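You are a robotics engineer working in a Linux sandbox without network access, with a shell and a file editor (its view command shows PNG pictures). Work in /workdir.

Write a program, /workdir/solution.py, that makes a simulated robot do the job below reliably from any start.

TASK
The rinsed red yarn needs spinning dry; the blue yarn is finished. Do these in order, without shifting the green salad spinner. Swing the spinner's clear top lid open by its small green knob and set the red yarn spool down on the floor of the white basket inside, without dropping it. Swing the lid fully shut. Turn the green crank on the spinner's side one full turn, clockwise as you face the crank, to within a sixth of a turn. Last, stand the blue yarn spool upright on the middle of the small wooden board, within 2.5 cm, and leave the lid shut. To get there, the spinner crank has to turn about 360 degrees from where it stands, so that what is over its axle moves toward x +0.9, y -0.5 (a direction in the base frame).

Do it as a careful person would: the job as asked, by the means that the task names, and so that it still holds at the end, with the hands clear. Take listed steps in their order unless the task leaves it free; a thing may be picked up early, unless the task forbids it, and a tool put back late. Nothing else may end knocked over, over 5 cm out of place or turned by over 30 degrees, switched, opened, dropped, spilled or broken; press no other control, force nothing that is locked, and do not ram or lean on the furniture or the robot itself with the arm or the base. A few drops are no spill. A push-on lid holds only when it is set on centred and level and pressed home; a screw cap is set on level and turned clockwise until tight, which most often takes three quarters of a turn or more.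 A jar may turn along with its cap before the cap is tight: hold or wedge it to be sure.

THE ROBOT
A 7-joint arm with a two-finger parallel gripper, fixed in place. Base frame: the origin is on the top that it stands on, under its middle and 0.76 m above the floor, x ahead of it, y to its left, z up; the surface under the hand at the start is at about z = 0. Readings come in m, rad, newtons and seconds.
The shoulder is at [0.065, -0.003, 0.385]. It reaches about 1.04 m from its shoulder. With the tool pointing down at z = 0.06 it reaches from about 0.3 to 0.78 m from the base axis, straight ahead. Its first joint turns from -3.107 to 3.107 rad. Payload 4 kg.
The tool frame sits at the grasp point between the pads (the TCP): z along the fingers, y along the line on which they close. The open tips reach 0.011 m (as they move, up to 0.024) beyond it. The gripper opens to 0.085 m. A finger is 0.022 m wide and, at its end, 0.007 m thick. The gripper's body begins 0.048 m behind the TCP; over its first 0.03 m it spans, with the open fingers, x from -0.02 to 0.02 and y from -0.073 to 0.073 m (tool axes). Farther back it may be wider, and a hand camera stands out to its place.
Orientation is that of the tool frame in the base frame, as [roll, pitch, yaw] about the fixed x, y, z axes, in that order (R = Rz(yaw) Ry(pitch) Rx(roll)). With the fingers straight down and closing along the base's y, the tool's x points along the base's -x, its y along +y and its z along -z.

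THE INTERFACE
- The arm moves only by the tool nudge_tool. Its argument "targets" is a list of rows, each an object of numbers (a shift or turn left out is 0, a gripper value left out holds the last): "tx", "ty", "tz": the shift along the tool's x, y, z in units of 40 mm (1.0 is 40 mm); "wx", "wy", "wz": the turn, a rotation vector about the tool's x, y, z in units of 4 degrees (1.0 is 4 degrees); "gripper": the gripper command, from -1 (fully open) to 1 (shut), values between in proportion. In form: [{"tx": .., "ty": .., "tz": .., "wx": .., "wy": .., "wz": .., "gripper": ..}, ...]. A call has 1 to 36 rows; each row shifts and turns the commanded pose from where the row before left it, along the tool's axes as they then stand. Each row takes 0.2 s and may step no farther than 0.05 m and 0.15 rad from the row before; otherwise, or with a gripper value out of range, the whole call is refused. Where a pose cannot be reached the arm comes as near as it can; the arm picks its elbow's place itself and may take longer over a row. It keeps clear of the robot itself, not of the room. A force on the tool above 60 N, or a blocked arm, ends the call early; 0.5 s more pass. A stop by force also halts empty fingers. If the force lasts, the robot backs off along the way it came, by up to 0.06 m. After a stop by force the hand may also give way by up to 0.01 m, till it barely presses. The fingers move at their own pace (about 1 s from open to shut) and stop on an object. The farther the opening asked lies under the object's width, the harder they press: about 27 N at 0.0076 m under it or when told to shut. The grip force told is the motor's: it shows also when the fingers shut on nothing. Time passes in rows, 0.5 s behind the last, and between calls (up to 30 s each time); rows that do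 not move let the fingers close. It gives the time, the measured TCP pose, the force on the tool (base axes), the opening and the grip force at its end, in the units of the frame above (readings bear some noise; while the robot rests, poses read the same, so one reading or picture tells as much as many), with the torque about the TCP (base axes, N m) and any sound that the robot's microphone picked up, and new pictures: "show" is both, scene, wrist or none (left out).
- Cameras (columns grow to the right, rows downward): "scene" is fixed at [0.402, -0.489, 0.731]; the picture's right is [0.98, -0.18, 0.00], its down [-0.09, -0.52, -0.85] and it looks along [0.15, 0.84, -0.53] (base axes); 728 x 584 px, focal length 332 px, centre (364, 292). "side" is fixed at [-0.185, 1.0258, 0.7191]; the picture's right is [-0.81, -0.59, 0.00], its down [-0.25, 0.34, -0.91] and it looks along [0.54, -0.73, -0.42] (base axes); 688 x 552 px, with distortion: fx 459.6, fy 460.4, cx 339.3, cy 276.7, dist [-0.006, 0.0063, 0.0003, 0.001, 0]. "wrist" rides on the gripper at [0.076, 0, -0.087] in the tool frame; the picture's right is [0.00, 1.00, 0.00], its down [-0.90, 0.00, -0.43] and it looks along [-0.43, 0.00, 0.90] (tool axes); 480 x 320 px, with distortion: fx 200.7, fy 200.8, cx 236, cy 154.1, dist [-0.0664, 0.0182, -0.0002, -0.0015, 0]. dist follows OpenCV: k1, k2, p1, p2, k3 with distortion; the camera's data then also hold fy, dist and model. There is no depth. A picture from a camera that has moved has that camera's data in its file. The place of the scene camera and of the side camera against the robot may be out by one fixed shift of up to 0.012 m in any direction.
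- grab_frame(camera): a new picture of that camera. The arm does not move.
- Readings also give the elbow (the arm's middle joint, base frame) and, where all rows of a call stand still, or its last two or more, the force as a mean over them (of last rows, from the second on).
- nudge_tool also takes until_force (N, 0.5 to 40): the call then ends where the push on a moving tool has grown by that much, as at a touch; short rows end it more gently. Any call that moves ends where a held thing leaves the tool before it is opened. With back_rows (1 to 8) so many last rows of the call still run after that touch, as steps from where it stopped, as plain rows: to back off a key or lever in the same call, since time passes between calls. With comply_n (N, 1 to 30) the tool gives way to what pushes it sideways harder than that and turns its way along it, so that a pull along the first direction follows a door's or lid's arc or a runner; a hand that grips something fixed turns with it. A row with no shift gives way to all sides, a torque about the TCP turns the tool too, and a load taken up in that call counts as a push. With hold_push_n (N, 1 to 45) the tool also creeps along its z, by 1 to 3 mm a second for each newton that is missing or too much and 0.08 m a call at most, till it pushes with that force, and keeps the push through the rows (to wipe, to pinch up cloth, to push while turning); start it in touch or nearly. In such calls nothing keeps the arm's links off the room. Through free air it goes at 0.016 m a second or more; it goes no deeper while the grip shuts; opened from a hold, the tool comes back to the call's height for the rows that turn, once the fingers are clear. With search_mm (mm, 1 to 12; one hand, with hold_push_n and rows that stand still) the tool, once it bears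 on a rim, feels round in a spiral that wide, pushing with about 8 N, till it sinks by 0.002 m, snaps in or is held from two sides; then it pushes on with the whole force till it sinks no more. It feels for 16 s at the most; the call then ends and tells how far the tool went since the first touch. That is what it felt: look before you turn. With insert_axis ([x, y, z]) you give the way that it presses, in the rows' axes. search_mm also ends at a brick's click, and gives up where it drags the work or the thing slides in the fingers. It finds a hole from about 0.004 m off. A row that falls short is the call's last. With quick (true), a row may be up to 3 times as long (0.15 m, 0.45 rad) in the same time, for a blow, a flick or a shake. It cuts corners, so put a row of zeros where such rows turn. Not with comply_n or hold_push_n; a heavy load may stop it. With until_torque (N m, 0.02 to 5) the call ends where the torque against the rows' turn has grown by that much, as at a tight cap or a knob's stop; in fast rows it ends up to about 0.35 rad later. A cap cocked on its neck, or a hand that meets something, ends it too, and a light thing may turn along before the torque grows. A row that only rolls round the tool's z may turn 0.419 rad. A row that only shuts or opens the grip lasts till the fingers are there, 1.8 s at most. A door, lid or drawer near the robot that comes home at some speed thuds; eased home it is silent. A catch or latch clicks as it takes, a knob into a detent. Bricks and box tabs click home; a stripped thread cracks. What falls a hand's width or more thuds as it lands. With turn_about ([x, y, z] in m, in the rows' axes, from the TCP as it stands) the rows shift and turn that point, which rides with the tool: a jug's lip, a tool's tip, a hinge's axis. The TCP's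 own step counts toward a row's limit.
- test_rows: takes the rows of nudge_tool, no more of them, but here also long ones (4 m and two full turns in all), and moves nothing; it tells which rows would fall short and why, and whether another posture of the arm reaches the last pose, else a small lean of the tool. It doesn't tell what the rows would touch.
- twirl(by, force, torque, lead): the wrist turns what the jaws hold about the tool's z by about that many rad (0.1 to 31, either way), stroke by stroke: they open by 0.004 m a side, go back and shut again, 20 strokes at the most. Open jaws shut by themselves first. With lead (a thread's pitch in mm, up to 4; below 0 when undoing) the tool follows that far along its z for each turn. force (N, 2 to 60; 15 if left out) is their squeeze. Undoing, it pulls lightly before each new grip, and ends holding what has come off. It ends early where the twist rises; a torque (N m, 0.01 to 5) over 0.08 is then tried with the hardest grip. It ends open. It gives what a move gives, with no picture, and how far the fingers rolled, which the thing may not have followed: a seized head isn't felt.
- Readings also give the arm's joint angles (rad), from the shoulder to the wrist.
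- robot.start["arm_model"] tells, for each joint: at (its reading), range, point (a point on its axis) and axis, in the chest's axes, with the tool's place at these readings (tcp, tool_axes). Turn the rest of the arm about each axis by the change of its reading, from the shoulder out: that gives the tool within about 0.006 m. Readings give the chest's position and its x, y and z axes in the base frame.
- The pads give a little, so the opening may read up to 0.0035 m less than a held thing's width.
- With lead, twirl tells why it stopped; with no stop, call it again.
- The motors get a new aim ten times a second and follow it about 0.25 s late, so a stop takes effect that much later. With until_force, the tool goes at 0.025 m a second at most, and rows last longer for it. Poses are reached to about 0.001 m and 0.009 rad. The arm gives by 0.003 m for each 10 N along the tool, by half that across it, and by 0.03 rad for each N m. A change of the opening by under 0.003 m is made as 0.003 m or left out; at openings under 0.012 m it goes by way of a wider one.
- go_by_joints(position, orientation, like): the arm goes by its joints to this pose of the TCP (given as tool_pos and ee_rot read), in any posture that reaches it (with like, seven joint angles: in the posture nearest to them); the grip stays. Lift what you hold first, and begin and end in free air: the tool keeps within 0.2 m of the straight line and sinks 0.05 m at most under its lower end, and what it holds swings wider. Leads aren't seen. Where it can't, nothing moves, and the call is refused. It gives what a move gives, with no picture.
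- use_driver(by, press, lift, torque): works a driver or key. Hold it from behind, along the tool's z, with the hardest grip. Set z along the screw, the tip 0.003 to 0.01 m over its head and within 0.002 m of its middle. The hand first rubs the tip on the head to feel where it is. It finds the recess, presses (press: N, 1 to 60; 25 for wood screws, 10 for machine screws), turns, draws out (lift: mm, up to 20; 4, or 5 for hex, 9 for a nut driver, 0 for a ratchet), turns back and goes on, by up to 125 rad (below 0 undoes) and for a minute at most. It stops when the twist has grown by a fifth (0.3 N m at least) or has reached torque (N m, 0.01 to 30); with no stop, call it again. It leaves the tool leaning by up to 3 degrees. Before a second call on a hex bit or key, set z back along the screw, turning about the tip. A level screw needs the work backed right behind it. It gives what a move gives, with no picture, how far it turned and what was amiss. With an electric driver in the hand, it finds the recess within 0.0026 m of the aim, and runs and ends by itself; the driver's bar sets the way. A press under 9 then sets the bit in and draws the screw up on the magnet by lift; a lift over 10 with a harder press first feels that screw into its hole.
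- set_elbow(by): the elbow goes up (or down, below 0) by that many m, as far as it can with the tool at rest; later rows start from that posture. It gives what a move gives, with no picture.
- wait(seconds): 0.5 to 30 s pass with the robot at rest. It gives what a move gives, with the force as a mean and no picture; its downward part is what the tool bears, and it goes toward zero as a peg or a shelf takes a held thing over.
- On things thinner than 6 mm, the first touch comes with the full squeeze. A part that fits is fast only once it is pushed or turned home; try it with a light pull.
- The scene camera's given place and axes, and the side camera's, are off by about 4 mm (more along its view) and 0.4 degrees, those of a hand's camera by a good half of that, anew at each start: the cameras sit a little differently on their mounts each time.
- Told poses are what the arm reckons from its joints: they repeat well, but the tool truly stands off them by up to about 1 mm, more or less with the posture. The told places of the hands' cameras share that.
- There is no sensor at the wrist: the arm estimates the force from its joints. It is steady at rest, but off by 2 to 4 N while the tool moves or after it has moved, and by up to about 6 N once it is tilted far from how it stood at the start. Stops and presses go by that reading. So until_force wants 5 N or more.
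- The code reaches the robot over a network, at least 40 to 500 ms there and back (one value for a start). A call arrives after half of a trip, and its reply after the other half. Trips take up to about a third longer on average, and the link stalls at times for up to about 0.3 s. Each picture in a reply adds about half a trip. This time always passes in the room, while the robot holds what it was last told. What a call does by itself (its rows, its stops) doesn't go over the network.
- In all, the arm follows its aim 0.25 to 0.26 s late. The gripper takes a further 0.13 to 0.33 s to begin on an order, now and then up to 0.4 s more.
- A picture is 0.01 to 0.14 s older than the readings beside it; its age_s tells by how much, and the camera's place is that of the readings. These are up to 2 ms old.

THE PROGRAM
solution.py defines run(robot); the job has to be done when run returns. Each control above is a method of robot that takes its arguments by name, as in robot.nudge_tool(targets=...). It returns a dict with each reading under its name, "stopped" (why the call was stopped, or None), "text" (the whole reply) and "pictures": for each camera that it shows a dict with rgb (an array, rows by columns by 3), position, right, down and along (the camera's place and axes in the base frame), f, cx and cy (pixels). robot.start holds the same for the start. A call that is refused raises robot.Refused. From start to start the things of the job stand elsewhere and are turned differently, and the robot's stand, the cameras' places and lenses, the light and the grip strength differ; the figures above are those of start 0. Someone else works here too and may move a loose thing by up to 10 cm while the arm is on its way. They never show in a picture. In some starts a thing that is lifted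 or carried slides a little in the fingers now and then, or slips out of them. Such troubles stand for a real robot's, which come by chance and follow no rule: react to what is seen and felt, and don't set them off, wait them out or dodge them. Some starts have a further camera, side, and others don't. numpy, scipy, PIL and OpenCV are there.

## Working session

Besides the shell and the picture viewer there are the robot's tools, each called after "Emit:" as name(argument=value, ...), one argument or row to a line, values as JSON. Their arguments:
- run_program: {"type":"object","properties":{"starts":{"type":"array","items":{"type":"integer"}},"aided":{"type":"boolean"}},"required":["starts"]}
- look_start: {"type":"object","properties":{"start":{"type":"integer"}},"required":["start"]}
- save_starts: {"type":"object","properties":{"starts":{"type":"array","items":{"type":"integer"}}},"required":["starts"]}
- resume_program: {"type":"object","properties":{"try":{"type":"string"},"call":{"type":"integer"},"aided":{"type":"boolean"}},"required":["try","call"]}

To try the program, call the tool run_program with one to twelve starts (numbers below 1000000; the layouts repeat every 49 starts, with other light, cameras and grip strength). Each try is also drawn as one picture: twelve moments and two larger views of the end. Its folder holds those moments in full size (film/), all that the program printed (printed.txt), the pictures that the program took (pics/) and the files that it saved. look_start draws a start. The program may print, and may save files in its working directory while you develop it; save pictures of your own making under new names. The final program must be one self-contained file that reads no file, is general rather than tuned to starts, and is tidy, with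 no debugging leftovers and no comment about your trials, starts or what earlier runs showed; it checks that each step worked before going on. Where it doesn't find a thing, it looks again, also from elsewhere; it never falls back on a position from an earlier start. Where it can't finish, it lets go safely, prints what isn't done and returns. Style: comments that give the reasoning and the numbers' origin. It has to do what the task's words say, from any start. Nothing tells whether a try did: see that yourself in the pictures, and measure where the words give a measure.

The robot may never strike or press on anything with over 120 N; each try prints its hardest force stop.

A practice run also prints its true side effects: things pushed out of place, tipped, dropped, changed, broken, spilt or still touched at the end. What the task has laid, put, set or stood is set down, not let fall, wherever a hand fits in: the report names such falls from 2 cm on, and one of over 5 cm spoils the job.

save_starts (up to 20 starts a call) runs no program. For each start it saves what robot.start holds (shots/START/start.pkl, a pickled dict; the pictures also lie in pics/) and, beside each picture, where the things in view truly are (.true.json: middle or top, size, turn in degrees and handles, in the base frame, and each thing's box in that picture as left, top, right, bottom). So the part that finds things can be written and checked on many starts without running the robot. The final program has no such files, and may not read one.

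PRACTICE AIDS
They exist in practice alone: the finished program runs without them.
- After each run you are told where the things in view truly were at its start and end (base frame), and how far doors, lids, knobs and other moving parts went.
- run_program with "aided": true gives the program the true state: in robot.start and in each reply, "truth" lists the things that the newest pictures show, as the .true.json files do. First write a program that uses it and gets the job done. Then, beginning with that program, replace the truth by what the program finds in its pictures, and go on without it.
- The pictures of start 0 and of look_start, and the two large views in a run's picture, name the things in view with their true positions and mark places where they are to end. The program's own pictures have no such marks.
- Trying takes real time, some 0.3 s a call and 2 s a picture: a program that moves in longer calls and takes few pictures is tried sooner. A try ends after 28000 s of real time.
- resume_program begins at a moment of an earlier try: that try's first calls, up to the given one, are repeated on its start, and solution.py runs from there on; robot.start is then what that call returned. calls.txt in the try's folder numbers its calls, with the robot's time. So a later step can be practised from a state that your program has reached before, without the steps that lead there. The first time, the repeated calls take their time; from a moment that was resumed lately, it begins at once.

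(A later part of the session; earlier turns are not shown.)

```bash
cd /workdir; cat src/p3*.py
```

```text
# ------------------------------------------------------------------------------ ways of the hand

# The lid falls back from under 81 degrees, and has its stop at 95.
LID_STAYS, LID_GOALS = 80 * DEG, (84 * DEG, 92 * DEG)
# How far back the fingers begin and end their way to knob or handle, and to a spool.
PART_BACK, SPOOL_BACK = 0.04, 0.10
HOVER = 0.025                   # from this height a spool is lowered gently, straight down
ANY_ANGLE, ELBOW_SWING = (-np.pi, np.pi), (-1.5, 1.5)
# What is free in setting a spool down: elbow, slant, roll, and the share of the leeway in x and y.
PUT_CHOICES = ELBOW_SWING, (0, 1), ANY_ANGLE, (-1, 1), (-1, 1)

# What the hand swings things by.  The fingers pass over it with 12 or 7 mm to spare on each side.
Lever = namedtuple("Lever", "name moves pose width passing")
KNOB = Lever("knob", "lid", knob_pose, 2 * KNOB_RADIUS, 0.050)
HANDLE = Lever("handle", "crank", handle_pose, 2 * HANDLE_RADIUS, 0.036)

# A plan begins in the posture q.  way() gives the tool's poses from there on as things stand when
# it is called, so that they follow the latest pictures.  outcome is the angle to which a lever is
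# swung, or the pose in the hand of a spool that is picked up.
Plan = namedtuple("Plan", "q way outcome")


class Stand:
    """Where a spool is to stand: a point, the leeway about it, and how high the way in starts."""

    def __init__(self, point, leeway, lift):
        self.point, self.leeway, self.lift = point, leeway, lift

    def pose(self, held, roll, dx, dy):
        middle = self.point + SPOOL_HALF * Z + self.leeway * np.stack([dx, dy, 0 * dx], -1)
        return shift(middle) @ turn(Z, roll) @ np.linalg.inv(held)


def grasp(roll, tilt, height, depth):
    """The tool on a cylinder along z: rolled about it and tilted about the closing line.

    The point at height on the cylinder's axis lies between the pads, depth past the TCP.
    """
    return slide(Z, height) @ turn(Z, roll) @ DOWN @ turn(Y, tilt) @ slide(Z, -depth)


def back(pose, length):
    return pose @ slide(Z, -np.asarray(length))


def above(pose, height):
    return slide(Z, height) @ pose


def descent(pose, lift, slant, count):
    """The way down to just over a pose; slanting along the fingers, it needs less reach."""
    heights = np.linspace(lift, HOVER, count)
    aside = slant * (heights - HOVER)
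    return above(back(pose, aside), heights + aside * pose[..., 2, 2])


class Planner:
    """Chooses grips and viewpoints for an arm that is now in a given posture."""

    def __init__(self, world, now):
        self.world, self.arm, self.now = world, world.arm, now

    def begin(self, poses, q3):
        """Postures for a column of poses, and the cost of going there and of the elbow's swing."""
        q = self.arm.posture(poses, q3)[:, 0]
        return q, 0.3 * norm((q - self.now) * self.arm.LEVER) + 0.3 * q3[:, 0] ** 2

    def plan(self, way, q3, outcome=None):
        return Plan(self.arm.posture(way()[0], q3), way, outcome)

    def stroke(self, lever, holds, goal):
        """Tool poses and angles that swing a lever to the goal, held at evenly spaced holds."""
        now = getattr(self.world, lever.moves)
        angles = now + (goal - now) * np.linspace(0, 1, holds.shape[-3])
        return self.world.spinner @ lever.pose(angles) @ holds, angles

    def stroke_cost(self, lever, holds, goal, q3):
        """Cost of reaching a lever, swinging it, and withdrawing from it."""
        (poses, angles), steps = self.stroke(lever, holds, goal), np.linspace(0, PART_BACK, 3)
        q, cost = self.begin(back(poses[:, :1], PART_BACK), q3)
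        passing = {"opening": lever.passing, "skip": lever.name}
        return cost + self.world.way_cost(
            q, (back(poses[:, :1], steps[::-1]), passing),
            (poses, {"opening": lever.width, "skip": lever.name, lever.moves: angles}),
            (back(poses[:, -1:], steps), {**passing, lever.moves: angles[:, -1:]}))

    def stroke_plan(self, lever, holds, goal, q3):
        def way():
            poses, _ = self.stroke(lever, holds, goal)
            return [back(poses[0], PART_BACK), *poses]

        return self.plan(way, q3, goal)

    def lid(self, opening_it):
        """Plans to swing the lid open or shut by its knob.

        The arm cannot always follow the lid through a quarter turn, so the knob may pivot between
        the pads; that loads the spinner and is kept small.  Where the lid opens away from the
        robot, the fingers have to come over its edge, and then take the knob nearer to its end.
        """
        def holds(roll, tilt, pivot, height, count):
            # Cubed, most samples pivot little.  The pivot is nil with the lid open.
            share = np.linspace(opening_it, not opening_it, count)
            # With the knob 0.013 past the TCP, the pads' corners stay off the lid at any tilt.
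            return grasp(roll, tilt + pivot ** 3 * share, height, 0.013)

        def cost(q3, goal, roll, tilt, pivot, height):
            # The pads' contact has its middle 0.006 down the knob; pivoting about any other point
            # would drag the spinner.
            raised = (height + 0.006) / 0.006
            liking = (abs(pivot ** 3) * (1 + 2 * raised) + raised + 10 * (goals[1] - goal)
                      + 0.2 * (tilt ** 2 + (tilt + pivot ** 3) ** 2))
            way = holds(roll, tilt, pivot, height, 8)
            return liking[:, 0] + self.stroke_cost(KNOB, way, goal, q3)

        goals = LID_GOALS if opening_it else (0, 0)
        q3, goal, *hold = best(cost, "swing the lid", ELBOW_SWING, goals, ANY_ANGLE, (-1.8, 1.8),
                               (-1.2, 1.2), (-0.006, 0.004))
        return self.stroke_plan(KNOB, holds(*hold, 30), goal, q3)

    def steadying(self, home, end):
        """The small motion of the spinner (as from between) that the next stroke should allow.

        It takes back what the spinner has crept from its home.  Only where the robot's own plate
        is in the way of the handle does the spinner yield, as little as will do, until it is past.
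        """
        handle = np.vstack([ring(HANDLE_RADIUS, z, 8) for z in np.linspace(-HANDLE_LENGTH, 0, 6)])
        path = place(handle_pose(np.linspace(self.world.crank, end, 40)), handle).reshape(-1, 3)

        def moved(x, y, yaw):
            return home @ slide(X, x) @ slide(Y, y) @ turn(Z, yaw)

        def lack(pose):
            return np.maximum(0, 0.004 - self.arm.from_mount(place(pose, path))["plate"].min(-1))

        def cost(x, y, yaw):
            return norm(np.hstack([x, y, 0.06 * yaw])) + 10 * lack(moved(x, y, yaw)[:, 0])

        bounds = np.array([0.025, 0.025, 0.2])
        aim = moved(*search(cost, -bounds, bounds, 600)[0]) if lack(home) else home
        motion = between(self.world.spinner, aim)
        # Under 0.003 at the handle is the pictures' noise; over 0.012 is too much for one stroke.
        travel = norm(origin(twist(motion) @ shift(HANDLE_END)) - HANDLE_END)
        return motion * (travel > 0.003) * 0.012 / max(travel, 0.012)

    def crank(self, home, end):
        """Plans one stroke of the crank towards the end angle.

        The handle does not spin on its pin, so the hand turns with it and then takes a new grip.
        """
        def holds(goal, roll, tilt, height, count):
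            along = np.linspace(0, 1, count)
            handle = handle_pose(now + (goal - now) * along)
            return (np.linalg.inv(handle) @ twist(along[:, None] * motion) @ handle
                    @ grasp(roll, tilt, height, 0.015))

        def cost(q3, goal, roll, tilt, height):
            liking = 3 * (farthest - goal) + 0.4 * ((height + 0.02) / 0.015) ** 2
            way = holds(goal, roll, tilt, height, 5)
            return liking[:, 0] + self.stroke_cost(HANDLE, way, goal, q3)

        # Strokes of up to 60 degrees let the pictures catch an error before it drags the spinner.
        now, motion = self.world.crank, self.steadying(home, end)
        nearest, farthest = np.minimum(end, now + np.array([4, 60]) * DEG)
        q3, goal, *hold = best(cost, "turn the crank", ELBOW_SWING, (nearest, farthest), ANY_ANGLE,
                               (-2.4, 2.4), (-0.03, 0))
        return self.stroke_plan(HANDLE, holds(goal, *hold, 16), goal, q3)

    def put_cost(self, name, stand, held, q3, slant, roll, dx, dy):
        pose = stand.pose(held, roll, dx, dy)
        way = descent(pose, stand.lift, slant, 6)
        q, cost = self.begin(way[:, :1], q3)
        return cost + 0.4 * (dx ** 2 + dy ** 2 + slant ** 2)[:, 0] + self.world.way_cost(
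            q, (way, {"opening": 2 * SPOOL_RADIUS, "held": held, "skip": name}),
            (back(pose, np.linspace(0, SPOOL_BACK, 4)), {"skip": name}))

    def pick(self, name, stand):
        """Plans to take a spool, in a hold in which it can also be set upright on its stand."""
        def hold(flip, roll, tilt, height):
            # Either end of a spool that lies on its side may become its top.
            spool = self.world.things[name] @ turn(X, np.pi * (flip > 0)) @ turn(Z, roll)
            tool = grasp(0, tilt, height, 0.003)
            return spool @ tool, np.linalg.inv(tool)

        def cost(q3, flip, roll, tilt, height, *put):
            pose, held = hold(flip, roll, tilt, height)
            q, total = self.begin(back(pose, SPOOL_BACK), q3)
            total += self.world.way_cost(
                q, (back(pose, np.linspace(SPOOL_BACK, 0, 4)), {"skip": name}),
                (above(pose, np.array([0.04, 0.08])), {"skip": name}))
            liking = 1.2 * tilt ** 2 + ((height - 0.025) / 0.012) ** 2
            return total + liking[:, 0] + self.put_cost(name, stand, held, *put)

        lying = abs(self.world.things[name][2, 2]) < 0.5
        q3, *choice = best(cost, f"carry the {name}", ELBOW_SWING, (-1, lying), ANY_ANGLE,
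                           (-1.3, 1.3), (0.012, 0.032), *PUT_CHOICES)
        return self.plan(lambda: back(hold(*choice[:4])[0], [SPOOL_BACK, 0]), q3,
                         hold(*choice[:4])[1])

    def put(self, name, stand):
        """Plans to set the carried spool down; stand() tells where the stand is at the time."""
        def way():
            pose = stand().pose(self.world.held, *choice)
            return [*descent(pose, stand().lift, slant, 2), pose]

        q3, slant, *choice = best(lambda *put: self.put_cost(name, stand(), self.world.held, *put),
                                  f"set the {name} down", *PUT_CHOICES)
        return self.plan(way, q3)

    def look(self, mount, target, distance, best_slant, earlier):
        """A pose from which the wrist camera sees the target, unlike the earlier poses."""
        # The fingers fill the lower part of the picture, and a held spool its middle too.
        held = self.world.held
        above_centre = (12 if held is None else 25) * DEG

        def tool(azimuth, slant, roll, reach):
            camera = (shift(target) @ turn(Z, azimuth) @ turn(Y, slant) @ turn(Z, roll) @ DOWN
                      @ slide(Z, -reach) @ turn(X, -above_centre))
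            return camera @ np.linalg.inv(mount)

        def cost(q3, azimuth, slant, roll, reach):
            pose = tool(azimuth, slant, roll, reach)
            q, total = self.begin(pose, q3)
            camera = (pose @ mount)[:, 0]
            sight = target + np.linspace(0.1, 1, 12)[:, None] * (origin(camera) - target)[:, None]
            bowl = self.world.distances(sight, self.world.lid, self.world.crank)["bowl"].min(1)
            liking = ((reach - distance) / 0.08) ** 2 + ((slant - best_slant) / 0.3) ** 2
            for other in earlier:
                # Another place gives depth, and another lean shows how the camera sits.
                apart = norm(origin(camera) - origin(other @ mount)) / distance
                lean = norm(pose[:, 0, 2, :3] - other[2, :3])
                total += 4 * np.exp(-apart ** 2 / 0.8) + 2 * np.exp(-lean ** 2 / 0.5)
            return (total + (liking + self.world.cost(q[:, None], 0.03, held=held))[:, 0]
                    + 3 * np.exp(-np.maximum(bowl, -0.02) / 0.02))

        q3, *choice = best(cost, "look", ELBOW_SWING, ANY_ANGLE, (0, 1.2), ANY_ANGLE,
                           (distance - 0.05, distance + 0.25))
        return tool(*choice), self.arm.posture(tool(*choice), q3)
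```

```bash
cd /workdir; cat src/p4*.py src/p5*.py src/p6*.py
```

```text
# ---------------------------------------------------------------------------- moving the robot

class Hand:
    """The robot's controls in terms of tool poses."""

    ROW_UNITS = np.array([0.04] * 3 + [4 * DEG] * 3)
    ROW_KEYS = ("tx", "ty", "tz", "wx", "wy", "wz")

    def __init__(self, robot):
        self.robot = robot
        self.take(robot.start)

    def take(self, reply):
        self.reply, self.opening = reply, reply["opening"]
        self.pose, self.q = tool_pose(reply), np.array(reply["joint angles"])

    def arrived(self, goal):
        return not self.reply["stopped"] and near(self.pose, goal, 0.012, 0.08)

    def follow(self, poses, step, start=None, **options):
        """Goes through the poses in rows of at most step m; tells whether it got to their end.

        Rows count from the robot's last aim.  In free air that is the measured pose; where a grip
        may have bent the arm, it has to be given as start.
        """
        way = [self.pose if start is None else start]
        for pose in poses:
            six = between(way[-1], pose)
            count = max(norm(six[:3]) / step, norm(six[3:]) / min(7 * step, 0.14))
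            way.extend(line(way[-1], pose, 2 + int(count))[1:])
        rows = between(np.array(way[:-1]), np.array(way[1:])) / self.ROW_UNITS
        rows = [dict(zip(self.ROW_KEYS, row)) for row in rows.tolist()]
        for first in range(0, len(rows), 36):
            self.take(self.robot.nudge_tool(targets=rows[first:first + 36], **options))
            if not self.arrived(way[min(first + 36, len(rows))]):
                return False
        return True

    def grip(self, opening):
        if abs(opening - self.opening) > 0.002:
            command = float(np.clip(1 - 2 * opening / FULL_OPENING, -1, 1))
            self.take(self.robot.nudge_tool(targets=[{"gripper": command}]))

    def holds(self, width, slack=0.0035):
        """The pads give by up to 0.0035; on nothing the fingers go on to the opening asked."""
        return width - slack < self.opening < width + 0.003

    def go(self, arm, postures, goal):
        """Goes straight in joint space through the postures, to end at the goal pose.

        Unlike rows, this decides where the elbow goes.  In pieces of 0.6 rad the tool strays
        too little from a straight line for the robot to take another way.
        """
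        way = np.vstack([np.linspace(a, b, 2 + int(abs(b - a)[:6].max() / 0.6))[1:]
                         for a, b in zip(postures, postures[1:])])
        for q, pose in zip(way, [*arm.pose(way[:-1]), goal]):
            angles = Rotation.from_matrix(pose[:3, :3]).as_euler("xyz")
            try:
                self.take(self.robot.go_by_joints(position=origin(pose).tolist(),
                                                  orientation=angles.tolist(), like=q.tolist()))
            except self.robot.Refused:
                # Rows along the same way get through where the robot's own planning gives up.
                self.follow([*arm.pose(np.linspace(self.q, q, 10)[1:-1]), pose], 0.02)
            if not self.arrived(pose):
                return False
        return True

    def pictures(self, *cameras):
        return {name: self.robot.grab_frame(camera=name)["pictures"][name] for name in cameras}
# --------------------------------------------------------------------------------------- seeing

# Each colour's hue, and how far off it a pixel no longer counts, in degrees.  The table and the
# basket are nearly grey: their chroma stays under FAINT (of 255), that of the things is above.
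HUES = {"green": (102, 45), "wood": (34, 24), "red": (358, 20), "blue": (218, 24)}
FAINT = 18.0
# What a pixel shows that shows no part: the background, the arm, or it lies off the picture.
BACKGROUND, ARM, NOWHERE = -1, -2, -3


def sample(image, pixels, order):
    return map_coordinates(image, [pixels[..., 1], pixels[..., 0]], order=order, cval=NOWHERE)


def shape(name, pose, lid, crank):
    """The convex parts of a thing, each with its colour and its corners in the base frame."""
    if name == "board":
        corner = 0.012
        middles = box(*((corner - half, half - corner) for half in BOARD_HALF), (0, BOARD_TOP))
        parts = {"board": ("wood", pose, (middles[:, None] + ring(corner, 0, 8)).reshape(-1, 3))}
    elif name == "spinner":
        parts = {
            "bowl": ("green", pose, np.vstack([ring(0.109, 0.0145), ring(0.1264, 0.106)])),
            "wall": ("white", pose, cylinder(WALL_RADIUS, 0.106, RIM_HEIGHT)),
            "hinge": ("green", pose, box((-0.03, 0.03), (0.127, 0.141), (0.201, 0.249))),
            "gear": ("green", pose, box((0.12, 0.14), (-0.024, 0.024), (0.072, 0.112))),
            "knob": ("green", pose @ knob_pose(lid), cylinder(KNOB_RADIUS, -KNOB_LENGTH, 0)),
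            "handle": ("green", pose @ handle_pose(crank),
                       cylinder(HANDLE_RADIUS, -HANDLE_LENGTH, 0))}
    else:
        flange = cylinder(SPOOL_RADIUS, SPOOL_HALF - FLANGE, SPOOL_HALF)
        yarn = cylinder(YARN_RADIUS, FLANGE - SPOOL_HALF, SPOOL_HALF - FLANGE)
        parts = {"top": ("wood", pose, flange), "foot": ("wood", pose, -flange),
                 "yarn": (name.split()[0], pose, yarn)}
    return {part: (colour, place(at, corners)) for part, (colour, at, corners) in parts.items()}


class View:
    """A picture with its camera, and the spheres of the arm as it stood."""

    BALL = box(*[(-1, 0.001, 1)] * 3) / norm(box(*[(-1, 0.001, 1)] * 3))[:, None]
    COMPASS = ring(1, 0, 8)[:, :2].T

    def __init__(self, camera, picture, spheres):
        self.camera, self.picture = camera, picture
        self.told = self.pose = camera_pose(picture)
        self.arm = spheres[:, None, :3] + spheres[:, None, 3:] * self.BALL
        rgb = cv2.GaussianBlur(picture["rgb"].astype(np.float32), (0, 0), 0.6)
        hue, chroma = cv2.cvtColor(rgb, cv2.COLOR_RGB2HSV)[..., 0], np.ptp(rgb, axis=2)
        self.strength = {
            colour: chroma * np.clip(2 - 2 * abs((hue - own + 180) % 360 - 180) / width, 0, 1)
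            for colour, (own, width) in HUES.items()}
        # The table's darkest channel stays under 60, and the basket is twice as bright or more.
        self.strength["white"] = FAINT * (rgb.min(2) / 60).clip(0, 2)
        # Where even the darkest channel is nearly full, no colour has room to show.
        self.glare = np.float32(rgb.min(2) > 255 - 2 * FAINT)

    def project(self, points):
        picture, p = self.picture, local(self.pose, points)
        x, y = np.moveaxis(p[..., :2] / np.maximum(p[..., 2:], 0.005), -1, 0).clip(-5, 5)
        k1, k2, p1, p2, k3 = picture.get("dist", np.zeros(5))
        r2 = np.minimum(x * x + y * y, 4)           # the lens model holds only near the picture
        scale = 1 + r2 * (k1 + r2 * (k2 + r2 * k3)) + 2 * (p1 * y + p2 * x)
        fx, fy = picture["f"], picture.get("fy", picture["f"])
        return np.stack([picture["cx"] + fx * (x * scale + p2 * r2),
                         picture["cy"] + fy * (y * scale + p1 * r2)], -1)

    def shows(self, colour, pixels):
        """From 0 to 1, how surely these pixels have the colour."""
        return np.clip(sample(self.strength[colour], pixels, 0) / FAINT - 1, 0, 1)

    def contrast(self, colour, corners):
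        """The share of a part's outline that has the colour inside and not outside."""
        pixels = self.project(corners)
        rim = np.take_along_axis(pixels, (pixels @ self.COMPASS).argmax(-2)[..., None], -2)
        middle = rim.mean(-2, keepdims=True)
        rim = np.concatenate([rim, (rim + np.roll(rim, 1, -2)) / 2], -2) - middle
        # Big parts are probed 0.018 from their outline, small ones by a third of their size.
        step = min(0.3, 0.018 / norm(corners - corners.mean(-2, keepdims=True)).max()) * rim
        return (self.shows(colour, middle + rim - step)
                * (1 - self.shows(colour, middle + rim + step))).mean(-1)

    def paint(self, parts):
        """The number of the part that each pixel should show."""
        canvas = np.full(self.picture["rgb"].shape[:2], BACKGROUND, np.float32)
        bodies = [*enumerate(corners for _, corners in parts), *((ARM, ball) for ball in self.arm)]
        for number, corners in sorted(bodies, key=lambda b: -norm(b[1] - origin(self.pose)).max()):
            if local(self.pose, corners)[:, 2].min() > 0.005:
                hull = cv2.convexHull(self.project(corners).round().astype(np.int32))
                cv2.fillConvexPoly(canvas, hull, number)
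        return canvas

    def veiled(self, points, spinner, lid):
        """Which points are seen through the lid or the basket's wall; both may wash out colours."""
        def crossing(pose):
            p = local(pose @ slide(Z, RIM_HEIGHT), np.vstack([origin(self.pose), points]))
            share = p[0, 2] / (p[0, 2] - p[1:, 2:])
            return np.where(p[0, 2] * p[1:, 2] < 0, norm(p[0] + share * (p[1:] - p[0])), np.inf)

        in_basket = from_cylinder(local(spinner, points), BASKET_RADIUS, 0, RIM_HEIGHT) < 0
        return ((crossing(spinner @ swing(HINGE, lid)) < WALL_RADIUS)
                | in_basket & (crossing(spinner) > BASKET_RADIUS))

    def edges(self, parts, count, reach, spinner, lid):
        """For each of the first parts, the edges within reach (pixels) of its free outline.

        Gives the outline's points as weights of the corners, their normals, where along each the
        edge lies, and how many points of the outline should have been seen.
        """
        canvas, found = self.paint(parts), []
        for number, (colour, corners) in enumerate(parts[:count]):
            pixels = self.project(corners)
            hull = cv2.convexHull(pixels.astype(np.float32), returnPoints=False)[:, 0]
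            sides = pixels[np.roll(hull, -1)] - pixels[hull]
            ends = np.cumsum(norm(sides) + 1e-6)
            along = np.linspace(0, ends[-1], int(np.clip(ends[-1] / 3, 12, 80)), endpoint=False)
            k = np.searchsorted(ends, along)
            left = ((ends[k] - along) / (norm(sides[k]) + 1e-6))[:, None]
            own = np.eye(len(corners))
            weights = left * own[hull[k]] + (1 - left) * own[np.roll(hull, -1)[k]]
            normals = sides[k, ::-1] * [1, -1] / (norm(sides[k])[:, None] + 1e-6)
            outline = self.project(weights @ corners)

            def across(image, offsets, order):
                return sample(image, outline[:, None] + offsets[:, None] * normals[:, None], order)

            inner, outer = across(canvas, np.array([-2, 3]), 0).T
            alike = [n for n, (other, _) in enumerate(parts) if other == colour]
            free = (inner == number) & ~np.isin(outer, alike + [ARM, NOWHERE]) & (colour in HUES)
            offsets = np.arange(-reach - 2, reach + 2.1, 0.5)
            f = across(self.strength.get(colour, canvas), offsets, 1)
            # The steepest fall of the colour, placed between the samples by a parabola.
            fall = f[:, 2:-6] + f[:, 3:-5] - f[:, 5:-3] - f[:, 6:-2]
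            row, peak = np.arange(len(f)), fall[:, 1:-1].argmax(1) + 1
            before, top, after = (fall[row, peak + i] for i in (-1, 0, 1))
            shifted = (after - before) / np.maximum(4 * top - 2 * before - 2 * after, 1e-6)
            good = (free & (top >= np.maximum(before, after)) & (f.min(1) >= 0)
                    & (f[row, peak] > FAINT) & (f[row, peak + 8] < 0.5 * f[row, peak]))
            at = (outline * normals).sum(1) + offsets[4] + 0.5 * (peak + shifted)
            glaring = across(self.glare, np.array([-2]), 0)[:, 0] > 0
            due = good | free & ~glaring & ~self.veiled(weights @ corners, spinner, lid)
            found.append((weights[good], normals[good], at[good], due.sum()))
        return found
Sighting = namedtuple("Sighting", "pose lid crank errors met due close")
# Points of an outline lie 3 pixels apart; fewer than so many may meet an edge by chance.
FEW = 15


def confirmed(sighting):
    """Whether enough of the outlines has met an edge.

    Hinge and gear are often seen through the basket or against the bowl, and a spool's foot is a
    sliver, so these are not asked for.  Yarn is soft-edged and may glare.
    """
    met, due = sighting.met, sighting.due
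    shares = {"bowl": 0.45, "knob": 0.5, "handle": 0.5, "board": 0.6, "top": 0.4, "yarn": 0.3}
    asked = [part for part in met if part in shares]
    return (all(met[part] >= shares[part] * due[part] - 3 for part in asked)
            and sum(met[part] for part in asked) >= max(FEW, 0.55 * sum(due[p] for p in asked)))


def correct(views, errors):
    """Puts each view's camera off its told pose by that camera's shift and rotation vector."""
    for view in views:
        view.pose = view.told @ twist(errors[view.camera])


class Eyes:
    """Keeps the world's things where the pictures show them."""

    # How far a guess may be off: by shifts and turns in the thing's axes, and at lid and crank.
    UNKNOWN = np.array([0.03, 0.03, 0.03, 0, 0, 0.1, 0, 0.04])
    FLAT = np.array([0.005, 0.005, 0, 0, 0, 0.03, 0.02, 0.04])
    UPRIGHT = np.array([0.005, 0.005, 0, 0, 0, 0, 0, 0])
    LYING = np.array([0, 0.005, 0.005, 0.1, 0, 0, 0, 0])
    IN_HAND = np.array([0.005, 0.005, 0.005, 0.1, 0.1, 0, 0, 0])
    # How far the cameras sit off their told poses, by the robot's description.
    WRIST_OFF, FIXED_OFF = np.repeat([0.0025, 0.25 * DEG], 3), np.repeat([0.01, 0.4 * DEG], 3)
    # The spinner calibrates the fixed cameras only near itself; elsewhere they may be 3 px off.
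    FIXED_AIM = np.array([0, 0, 0, 0.3, 0.3, 0]) * DEG
    # That error is shared by all their points of a loose thing, so eight of those count as one.
    FIXED_WEIGHT = 8 ** -0.5

    def __init__(self, world, hand):
        self.world, self.hand = world, hand
        pictures = hand.robot.start["pictures"]
        self.errors = {camera: np.zeros(6) for camera in pictures}
        self.mount = np.linalg.inv(hand.pose) @ camera_pose(pictures["wrist"])

    def views(self, pictures):
        spheres = self.world.arm.spheres(self.hand.q, self.hand.opening)
        return [View(camera, picture, spheres) for camera, picture in pictures.items()]

    def look(self, *cameras):
        return self.views(self.hand.pictures(*(cameras or self.errors)))

    def fit(self, name, views, guess, spread, calibrating=False):
        """Moves a thing and the cameras until the thing's outlines lie on the edges.

        The guess is its pose with the angles of lid and crank.  The sighting also tells for each
        part how many points of the outline have met an edge, of how many that should be in sight,
        and how many of all these the wrist camera has given.
        """
        world, (pose, lid, crank) = self.world, guess
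        others = [part for other, at in world.things.items() if other != name
                  for part in shape(other, at, world.lid, world.crank).values()]
        wrist, fixed = ((self.WRIST_OFF, self.FIXED_OFF) if calibrating
                        else (np.zeros(6), self.FIXED_AIM * (name != "spinner")))
        spread = np.concatenate([spread] + [wrist if c == "wrist" else fixed for c in self.errors])
        first = np.concatenate([np.zeros(8), *self.errors.values()])
        likeliest, scales = first * (not calibrating), np.diag(spread)[:, spread > 0]
        trust = [1 if name == "spinner" or view.camera == "wrist" else self.FIXED_WEIGHT
                 for view in views]

        def state(x):
            x = likeliest + scales @ x
            errors = dict(zip(self.errors, x[8:].reshape(-1, 6)))
            correct(views, errors)
            return pose @ twist(x[:6]), lid + x[6], crank + x[7], errors

        def misses(x):
            parts = shape(name, *state(x)[:3]).values()
            return [[(view.project(weights @ corners) * normals).sum(1) - at
                     for (_, corners), (weights, normals, at, _) in zip(parts, found)]
                    for view, found in zip(views, edges)]

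        def residuals(x):
            # Edges are good to about half a pixel; Cauchy's loss lets go of those of other things.
            scaled = [np.concatenate(view) / 0.5 for view in misses(x)]
            return np.concatenate([x] + [weight * np.sign(miss) * np.sqrt(np.log1p(miss ** 2))
                                         for weight, miss in zip(trust, scaled)])

        x = np.linalg.pinv(scales) @ (first - likeliest)
        # A loose thing last seen from afar may be 0.02 off, which is 20 pixels from close by.
        spinner, farthest = (pose, ()) if name == "spinner" else (world.spinner, (20,))
        for reach in (*farthest, 8, 4, 2.5, 2.5):
            parts = shape(name, *state(x)[:3])
            edges = [view.edges([*parts.values(), *others], len(parts), reach, spinner, lid)
                     for view in views]
            x = least_squares(residuals, x, max_nfev=12).x
        met = np.array([[(abs(miss) < 1.5).sum() for miss in view] for view in misses(x)])
        due = np.sum([[part[3] for part in found] for found in edges], 0)
        return Sighting(*state(x), dict(zip(parts, met.sum(0))), dict(zip(parts, due)),
                        met[[view.camera == "wrist" for view in views]].sum())

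    def search(self, name, views, middle, radius):
        """The likeliest pose of a thing at rest within the radius, from its colours alone."""
        world = self.world
        correct(views, self.errors)

        def pose(x, y, z, yaw, tipped):
            if "spinner" in world.things:
                return world.resting(name, x, y, yaw, tipped > 0)
            return shift(np.stack([x, y, z], -1)) @ turn(Z, yaw)

        def contrast(columns, *wanted):
            parts = shape(name, pose(*columns)[:, 0], world.lid, world.crank)
            return np.array([[view.contrast(*parts[part]) for view in views]
                             for part in wanted or parts])

        def together(*columns):
            # The logarithm asks for each part, so that a flange alone does not make a spool.
            wanted = ("bowl", "wall") if name == "spinner" else ()
            return -np.log(0.2 + contrast(columns, *wanted).sum(1)).sum(0)

        def sharply(*columns):
            return -(contrast(columns, "bowl", "hinge", "knob", "handle") ** 2).sum((0, 1))

        # Until the spinner is found, the table may be at any height at which the arm can work.
        heights = (world.table,) * 2 if "spinner" in world.things else (-0.4, 0.5)
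        low = np.array([*middle[:2] - radius, heights[0], -np.pi, -1])
        high = np.array([*middle[:2] + radius, heights[1], np.pi, 1 if "spool" in name else -1])
        choice, _ = search(together, low, high, int(40000 * radius), (0.3, 0.3, 0.3, 3, 0))
        if name == "spinner":
            # Bowl and wall give the place to within 0.06; the small parts then give the turn.
            slack = np.array([0.06, 0.06, 0.06, 7, 0])
            choice, _ = search(sharply, np.maximum(low, choice - slack),
                               np.minimum(high, choice + slack), 20000)
        return pose(*choice[:, None])[0]

    def angles(self, views):
        """The likeliest angles of lid and crank; one that is hidden stays as it is believed."""
        world, steps = self.world, np.linspace(-1, 1, 181)
        lid, crank = (0.5 + steps / 2) * 95 * DEG, world.crank + steps * np.pi
        parts = shape("spinner", world.spinner, lid, crank)

        def likeliest(part, angles, believed):
            score = sum(view.contrast(*parts[part]) ** 2 for view in views)
            return angles[(score - 0.1 * abs(angles - believed)).argmax()]

        return likeliest("knob", lid, world.lid), likeliest("handle", crank, world.crank)

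    def guesses(self, name, views):
        world = self.world
        if name in world.things:
            pose = world.settled(name, world.things[name])
            yield pose, world.lid, world.crank
            if name == "spinner":
                yield pose, *self.angles(views)
            yield self.search(name, views, origin(pose), 0.2), world.lid, world.crank
        yield self.search(name, views, np.zeros(3), 1.1), world.lid, world.crank

    def accept(self, name, sighting):
        if confirmed(sighting):
            self.world.things[name] = sighting.pose
            self.world.lid, self.world.crank = sighting.lid, sighting.crank
        return confirmed(sighting)

    def find(self, name, views, slack=0):
        """Brings a thing's pose up to date; tells whether the views confirm it.

        Unless the wrist camera has seen it, a change by less than slack is taken for noise.
        """
        for number, guess in enumerate(self.guesses(name, views)):
            lying = guess[0][2, 2] < 0.5
            spread = self.FLAT if "spool" not in name else self.LYING if lying else self.UPRIGHT
            sighting = self.fit(name, views, guess, spread)
            as_before = number == 0 and name in self.world.things
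            if as_before and sighting.close < FEW and near(guess[0], sighting.pose, slack, 0.1):
                sighting = sighting._replace(pose=guess[0])
            # The spools differ only by their yarn, so one at a new place has to show some of it.
            doubtful = "spool" in name and not as_before and sighting.met["yarn"] < FEW / 2
            if not doubtful and self.accept(name, sighting):
                return True
            if as_before and sum(sighting.due.values()) < FEW:
                break                   # its place is out of sight, so nothing says it has moved
        return False

    def calibrate(self, views):
        """Fits the spinner and, by it, how the cameras really sit; tells whether that worked."""
        world = self.world
        pose = (world.spinner if "spinner" in world.things
                else self.search("spinner", views, np.zeros(3), 1.1))
        sighting = self.fit("spinner", views, (pose, 0, world.crank), self.UNKNOWN, True)
        if confirmed(sighting):
            self.errors = sighting.errors
        return self.accept("spinner", sighting)
```

```bash
cd /workdir; cat src/p7*.py
```

```text
# -------------------------------------------------------------------------------------- the job

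# The task allows 60 degrees; from close by the pictures give the crank's angle to within 2.
CRANK_LEEWAY = 57
# The force reading wanders by up to 4 N; three times as much is surely a touch.
TOUCH = 12


class Job:
    """The steps.  Each starts from what the pictures show, so that it can be tried again."""

    def __init__(self, robot):
        self.hand, self.world = Hand(robot), World(Arm(robot.start))
        self.eyes = Eyes(self.world, self.hand)
        self.loose = ["board", "red spool", "blue spool"]       # what to keep an eye on
        self.carried = self.taken_from = None                   # a spool's name, and its old place
        self.fallen = set()                                     # spools that have slipped out
        self.home = self.crank_end = None

    @property
    def plan(self):
        return Planner(self.world, self.hand.q)

    def travel(self, pose, q):
        route = self.world.route(self.hand.q, q, self.hand.opening)
        self.moved(self.hand.go(self.world.arm, route, pose))

    def moved(self, arrived):
        """Checks a motion: that a carried spool is still there, and that the arm got through."""
        if self.carried and not self.hand.holds(2 * SPOOL_RADIUS, 0.008):
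            self.fallen.add(self.carried)
            raise Setback(f"the {self.release()} has slipped out of the fingers")
        need(arrived, f"the arm stopped short ({self.hand.reply['stopped'] or 'out of reach'})")

    def release(self):
        name = self.carried
        self.world.things[name] = self.hand.pose @ self.world.held
        self.carried = self.world.held = None
        self.hand.grip(FULL_OPENING)
        return name

    def approach(self, make_plan, landmark):
        """Goes to where a plan begins and looks from there; if things have moved, plans anew."""
        for _ in range(4):
            plan = make_plan()
            self.travel(plan.way()[0], plan.q)
            layout = self.world.layout()
            if not self.see(landmark):
                self.inspect(landmark)
                if not self.world.differs(layout):
                    self.travel(plan.way()[0], plan.q)
            way = plan.way()
            if near(self.hand.pose, way[0], 0.015, 0.12) and not self.world.differs(layout):
                return way, plan.outcome
        raise Setback("things do not stay in their places")

    # Looking.

    def see(self, wanted):
        """Updates all things from new pictures; tells whether the one wanted is confirmed."""
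        views, world = self.eyes.look(), self.world
        if self.carried:
            guess = self.hand.pose @ world.held, world.lid, world.crank
            sighting = self.eyes.fit(self.carried, views, guess, Eyes.IN_HAND)
            if confirmed(sighting):
                world.held = np.linalg.inv(self.hand.pose) @ sighting.pose
            world.things[self.carried] = self.hand.pose @ world.held    # it hides what is behind
        # The fixed cameras are calibrated by the spinner; other things they place only to 0.02.
        seen = [name for name in ["spinner", *self.loose] if name != self.carried
                and self.eyes.find(name, views, 0 if name == "spinner" else 0.02)]
        world.things.pop(self.carried, None)
        return wanted in seen

    def viewpoints(self, name, distance, count):
        """Takes the wrist camera to so many different views of a thing, pausing at each."""
        # The spinner's height shows only from well aside; yarn glares when seen from above, but
        # the basket's rim hides a spool's middle from 50 degrees on.
        lift, slant = (LID_TOP, 50 * DEG) if name == "spinner" else (0, 40 * DEG)
        target, earlier = origin(self.world.things[name]) + lift * Z, []
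        for _ in range(count):
            pose, q = self.plan.look(self.eyes.mount, target, distance, slant, earlier)
            self.travel(pose, q)
            earlier.append(pose)
            yield

    def lookouts(self):
        """Takes the wrist camera high over the middle and both sides of the table."""
        if "spinner" not in self.world.things:
            rise = max(0, 0.62 - origin(self.hand.pose)[2])
            self.moved(self.hand.follow([above(self.hand.pose, rise)], 0.02))
        for azimuth in (0, 0.8, -0.8):
            q = np.array([azimuth, 0, 0, 0.9, 0, 1.7, 0])
            self.travel(self.world.arm.pose(q), q)
            yield

    def inspect(self, name):
        """Finds a thing from close by: where it was last, else from all over the table."""
        def close_by():
            return name in self.world.things and any(
                self.see(name) for _ in self.viewpoints(name, 0.3, 2))

        around = self.viewpoints("spinner", 0.5, 2)
        need(close_by() or any(self.see(name) and close_by()
                               for _ in itertools.chain(self.lookouts(), around)),
             f"the {name} is nowhere to be seen")

    def check(self, name):
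        """Makes sure of where a thing is: from here if it shows, else from close by."""
        if not self.see(name):
            self.inspect(name)

    def survey(self):
        """Finds the things, and calibrates the cameras by the spinner, seen from four sides."""
        eyes, views = self.eyes, self.eyes.look()
        self.world.things.pop("spinner", None)
        if not eyes.calibrate(views):
            need(any(eyes.calibrate(views := views + eyes.look("wrist")) for _ in self.lookouts()),
                 "the spinner is nowhere to be seen")
        for name in self.loose:
            eyes.find(name, views)
        for _ in self.viewpoints("spinner", 0.3, 4):
            views += eyes.look()
            need(eyes.calibrate(views), "the views of the spinner do not agree")
        self.home, self.crank_end = self.world.spinner, self.world.crank + 360 * DEG
        for name in self.loose:
            if not eyes.find(name, views):
                self.inspect(name)

    # Lid and crank.

    def swing(self, lever, make_plan):
        """One stroke: grips the lever, swings it and withdraws."""
        hand = self.hand
        hand.grip(lever.passing)
        way, goal = self.approach(make_plan, "spinner")
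        try:
            self.moved(hand.follow(way[:2], 0.01, until_force=TOUCH))
            hand.grip(lever.width - 0.008)
            need(hand.holds(lever.width), f"the fingers have missed the {lever.name}")
            # The last steps are ever shorter, to ease the lid home.
            ease = line(way[-2], way[-1], 17)[[8, 12, 14, 15, 16]]
            self.moved(hand.follow([*way[2:-1], *ease], 0.015, way[1]))
            setattr(self.world, lever.moves, goal)
        finally:
            hand.grip(lever.passing)
            hand.follow([back(hand.pose, PART_BACK)], 0.015)

    def swing_lid(self, opening_it):
        def there():
            return self.world.lid > LID_STAYS if opening_it else self.world.lid < 3 * DEG

        if not there():
            self.swing(KNOB, lambda: self.plan.lid(opening_it))
        self.check("spinner")
        need(there(), f"the lid stands at {self.world.lid / DEG:.0f} degrees")

    def turn_crank(self):
        def next_stroke():
            # The hand never moves the spinner this far, so someone else has given it a new place.
            if not near(self.home, self.world.spinner, 0.03, 0.25):
                self.home = self.world.spinner
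            return self.plan.crank(self.home, self.crank_end)

        def left():
            return (self.crank_end - self.world.crank) / DEG

        for _ in range(30):
            if left() < 10:
                break
            try:
                self.swing(HANDLE, next_stroke)
            except NoRoom:
                if left() > CRANK_LEEWAY:
                    raise
                break
        self.check("spinner")
        need(abs(left()) < CRANK_LEEWAY, f"the crank has {left():.0f} degrees to go")

    # Spools.

    def pick(self, name, stand):
        hand, world = self.hand, self.world
        hand.grip(FULL_OPENING)
        way, held = self.approach(lambda: self.plan.pick(name, stand()), name)
        if hand.follow(way, 0.01, until_force=TOUCH):
            hand.grip(0)
        if not hand.holds(2 * SPOOL_RADIUS, 0.008):
            hand.grip(FULL_OPENING)
            hand.follow([back(hand.pose, SPOOL_BACK)], 0.015)
            raise Setback(f"the fingers have missed the {name}")
        upright = world.settled(name, shift(origin(world.things.pop(name))))
        self.carried, self.taken_from, world.held = name, origin(upright) - SPOOL_HALF * Z, held
        self.fallen.discard(name)
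        self.moved(hand.follow([above(way[-1], 0.08)], 0.012))

    def put(self, stand, landmark):
        """Sets the carried spool down, after a look at the stand and at how the spool hangs."""
        hand = self.hand
        (top, hover, pose), _ = self.approach(lambda: self.plan.put(self.carried, stand), landmark)
        if not hand.follow([top, hover], 0.01, until_force=TOUCH):
            self.moved(hand.follow([top], 0.01))
            raise Setback("something is in the way of the spool")
        # The lightest stop may come from the reading's noise, so an early one is tested once more.
        for force in (7, 10):
            hand.follow([above(pose, -0.012)], 0.002, until_force=force)
            self.moved(True)
            if origin(hand.pose)[2] < origin(pose)[2] + 0.004:
                break
        self.release()
        self.moved(hand.follow([back(hand.pose, SPOOL_BACK)], 0.015))

    def put_back(self):
        if self.carried:
            self.put(lambda: Stand(self.taken_from, 0.02, 0.08), "spinner")

    def off_stand(self, name, stand):
        """How far a spool's middle is from where it belongs, sideways and in height."""
        miss = origin(self.world.things[name]) - stand.point - SPOOL_HALF * Z
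        return norm(miss[:2]), abs(miss[2])

    def fetch(self, name, stand, in_place):
        """Picks a spool up, unless it has been set in its place."""
        if not self.carried:
            self.inspect(name)
            if not in_place():
                self.pick(name, stand)
            elif name in self.fallen:
                # It has fallen into place; where the hand can't get at it there, the job goes on.
                with contextlib.suppress(NoRoom):
                    self.pick(name, stand)

    def load_red(self):
        def basket():
            need(self.world.lid > LID_STAYS, "the lid has not stayed open")
            return Stand(origin(self.world.spinner) + BASKET_FLOOR * Z, 0.025, 0.15)

        def inside():
            aside, height = self.off_stand("red spool", basket())
            return aside < BASKET_RADIUS and height < 0.03

        if self.world.lid < LID_STAYS:
            self.put_back()
            self.swing_lid(True)
        self.fetch("red spool", basket, inside)
        if self.carried:
            self.put(basket, "spinner")
            self.check("red spool")
        need(inside(), "the red spool is not in the basket")
        self.loose.remove("red spool")

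    def stand_blue(self):
        def board():
            return Stand(origin(self.world.things["board"]) + BOARD_TOP * Z, 0, 0.08)

        def standing():
            # The task allows 0.025, which leaves 0.01 for the pictures' error.
            aside, height = self.off_stand("blue spool", board())
            return aside < 0.015 and height < 0.007

        # Once the spool hangs over the board, it hides most of it from the wrist camera.
        self.inspect("board")
        self.fetch("blue spool", board, standing)
        if self.carried:
            self.put(board, "board")
            self.inspect("blue spool")
        need(standing(), "the blue spool does not stand on the middle of the board")

    def let_go(self):
        """Stands a carried spool back where it was taken; failing that, lowers it where it is."""
        try:
            self.put_back()
        except Setback:
            if self.carried:
                self.hand.follow([above(self.hand.pose, -0.6)], 0.005, until_force=TOUCH)
                self.release()
                self.hand.follow([back(self.hand.pose, SPOOL_BACK)], 0.015)


def run(robot):
    job = Job(robot)
    steps = [("find the things", job.survey),
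             ("open the lid", lambda: job.swing_lid(True)),
             ("set the red spool into the basket", job.load_red),
             ("shut the lid", lambda: job.swing_lid(False)),
             ("turn the crank", job.turn_crank),
             ("stand the blue spool on the board", job.stand_blue)]
    for number, (what, step) in enumerate(steps):
        for _ in range(5):
            try:
                step()
                break
            except (Setback, robot.Refused) as why:
                print(f"Trying to {what}: {why}.")
        else:
            job.let_go()
            print("Not done: " + "; ".join(what for what, _ in steps[number:]) + ".")
            return
    for name in job.fallen:
        print(f"Not done: the {name} fell into its place and could not be set down by hand.")
    if not job.fallen:
        print("All done.")
```

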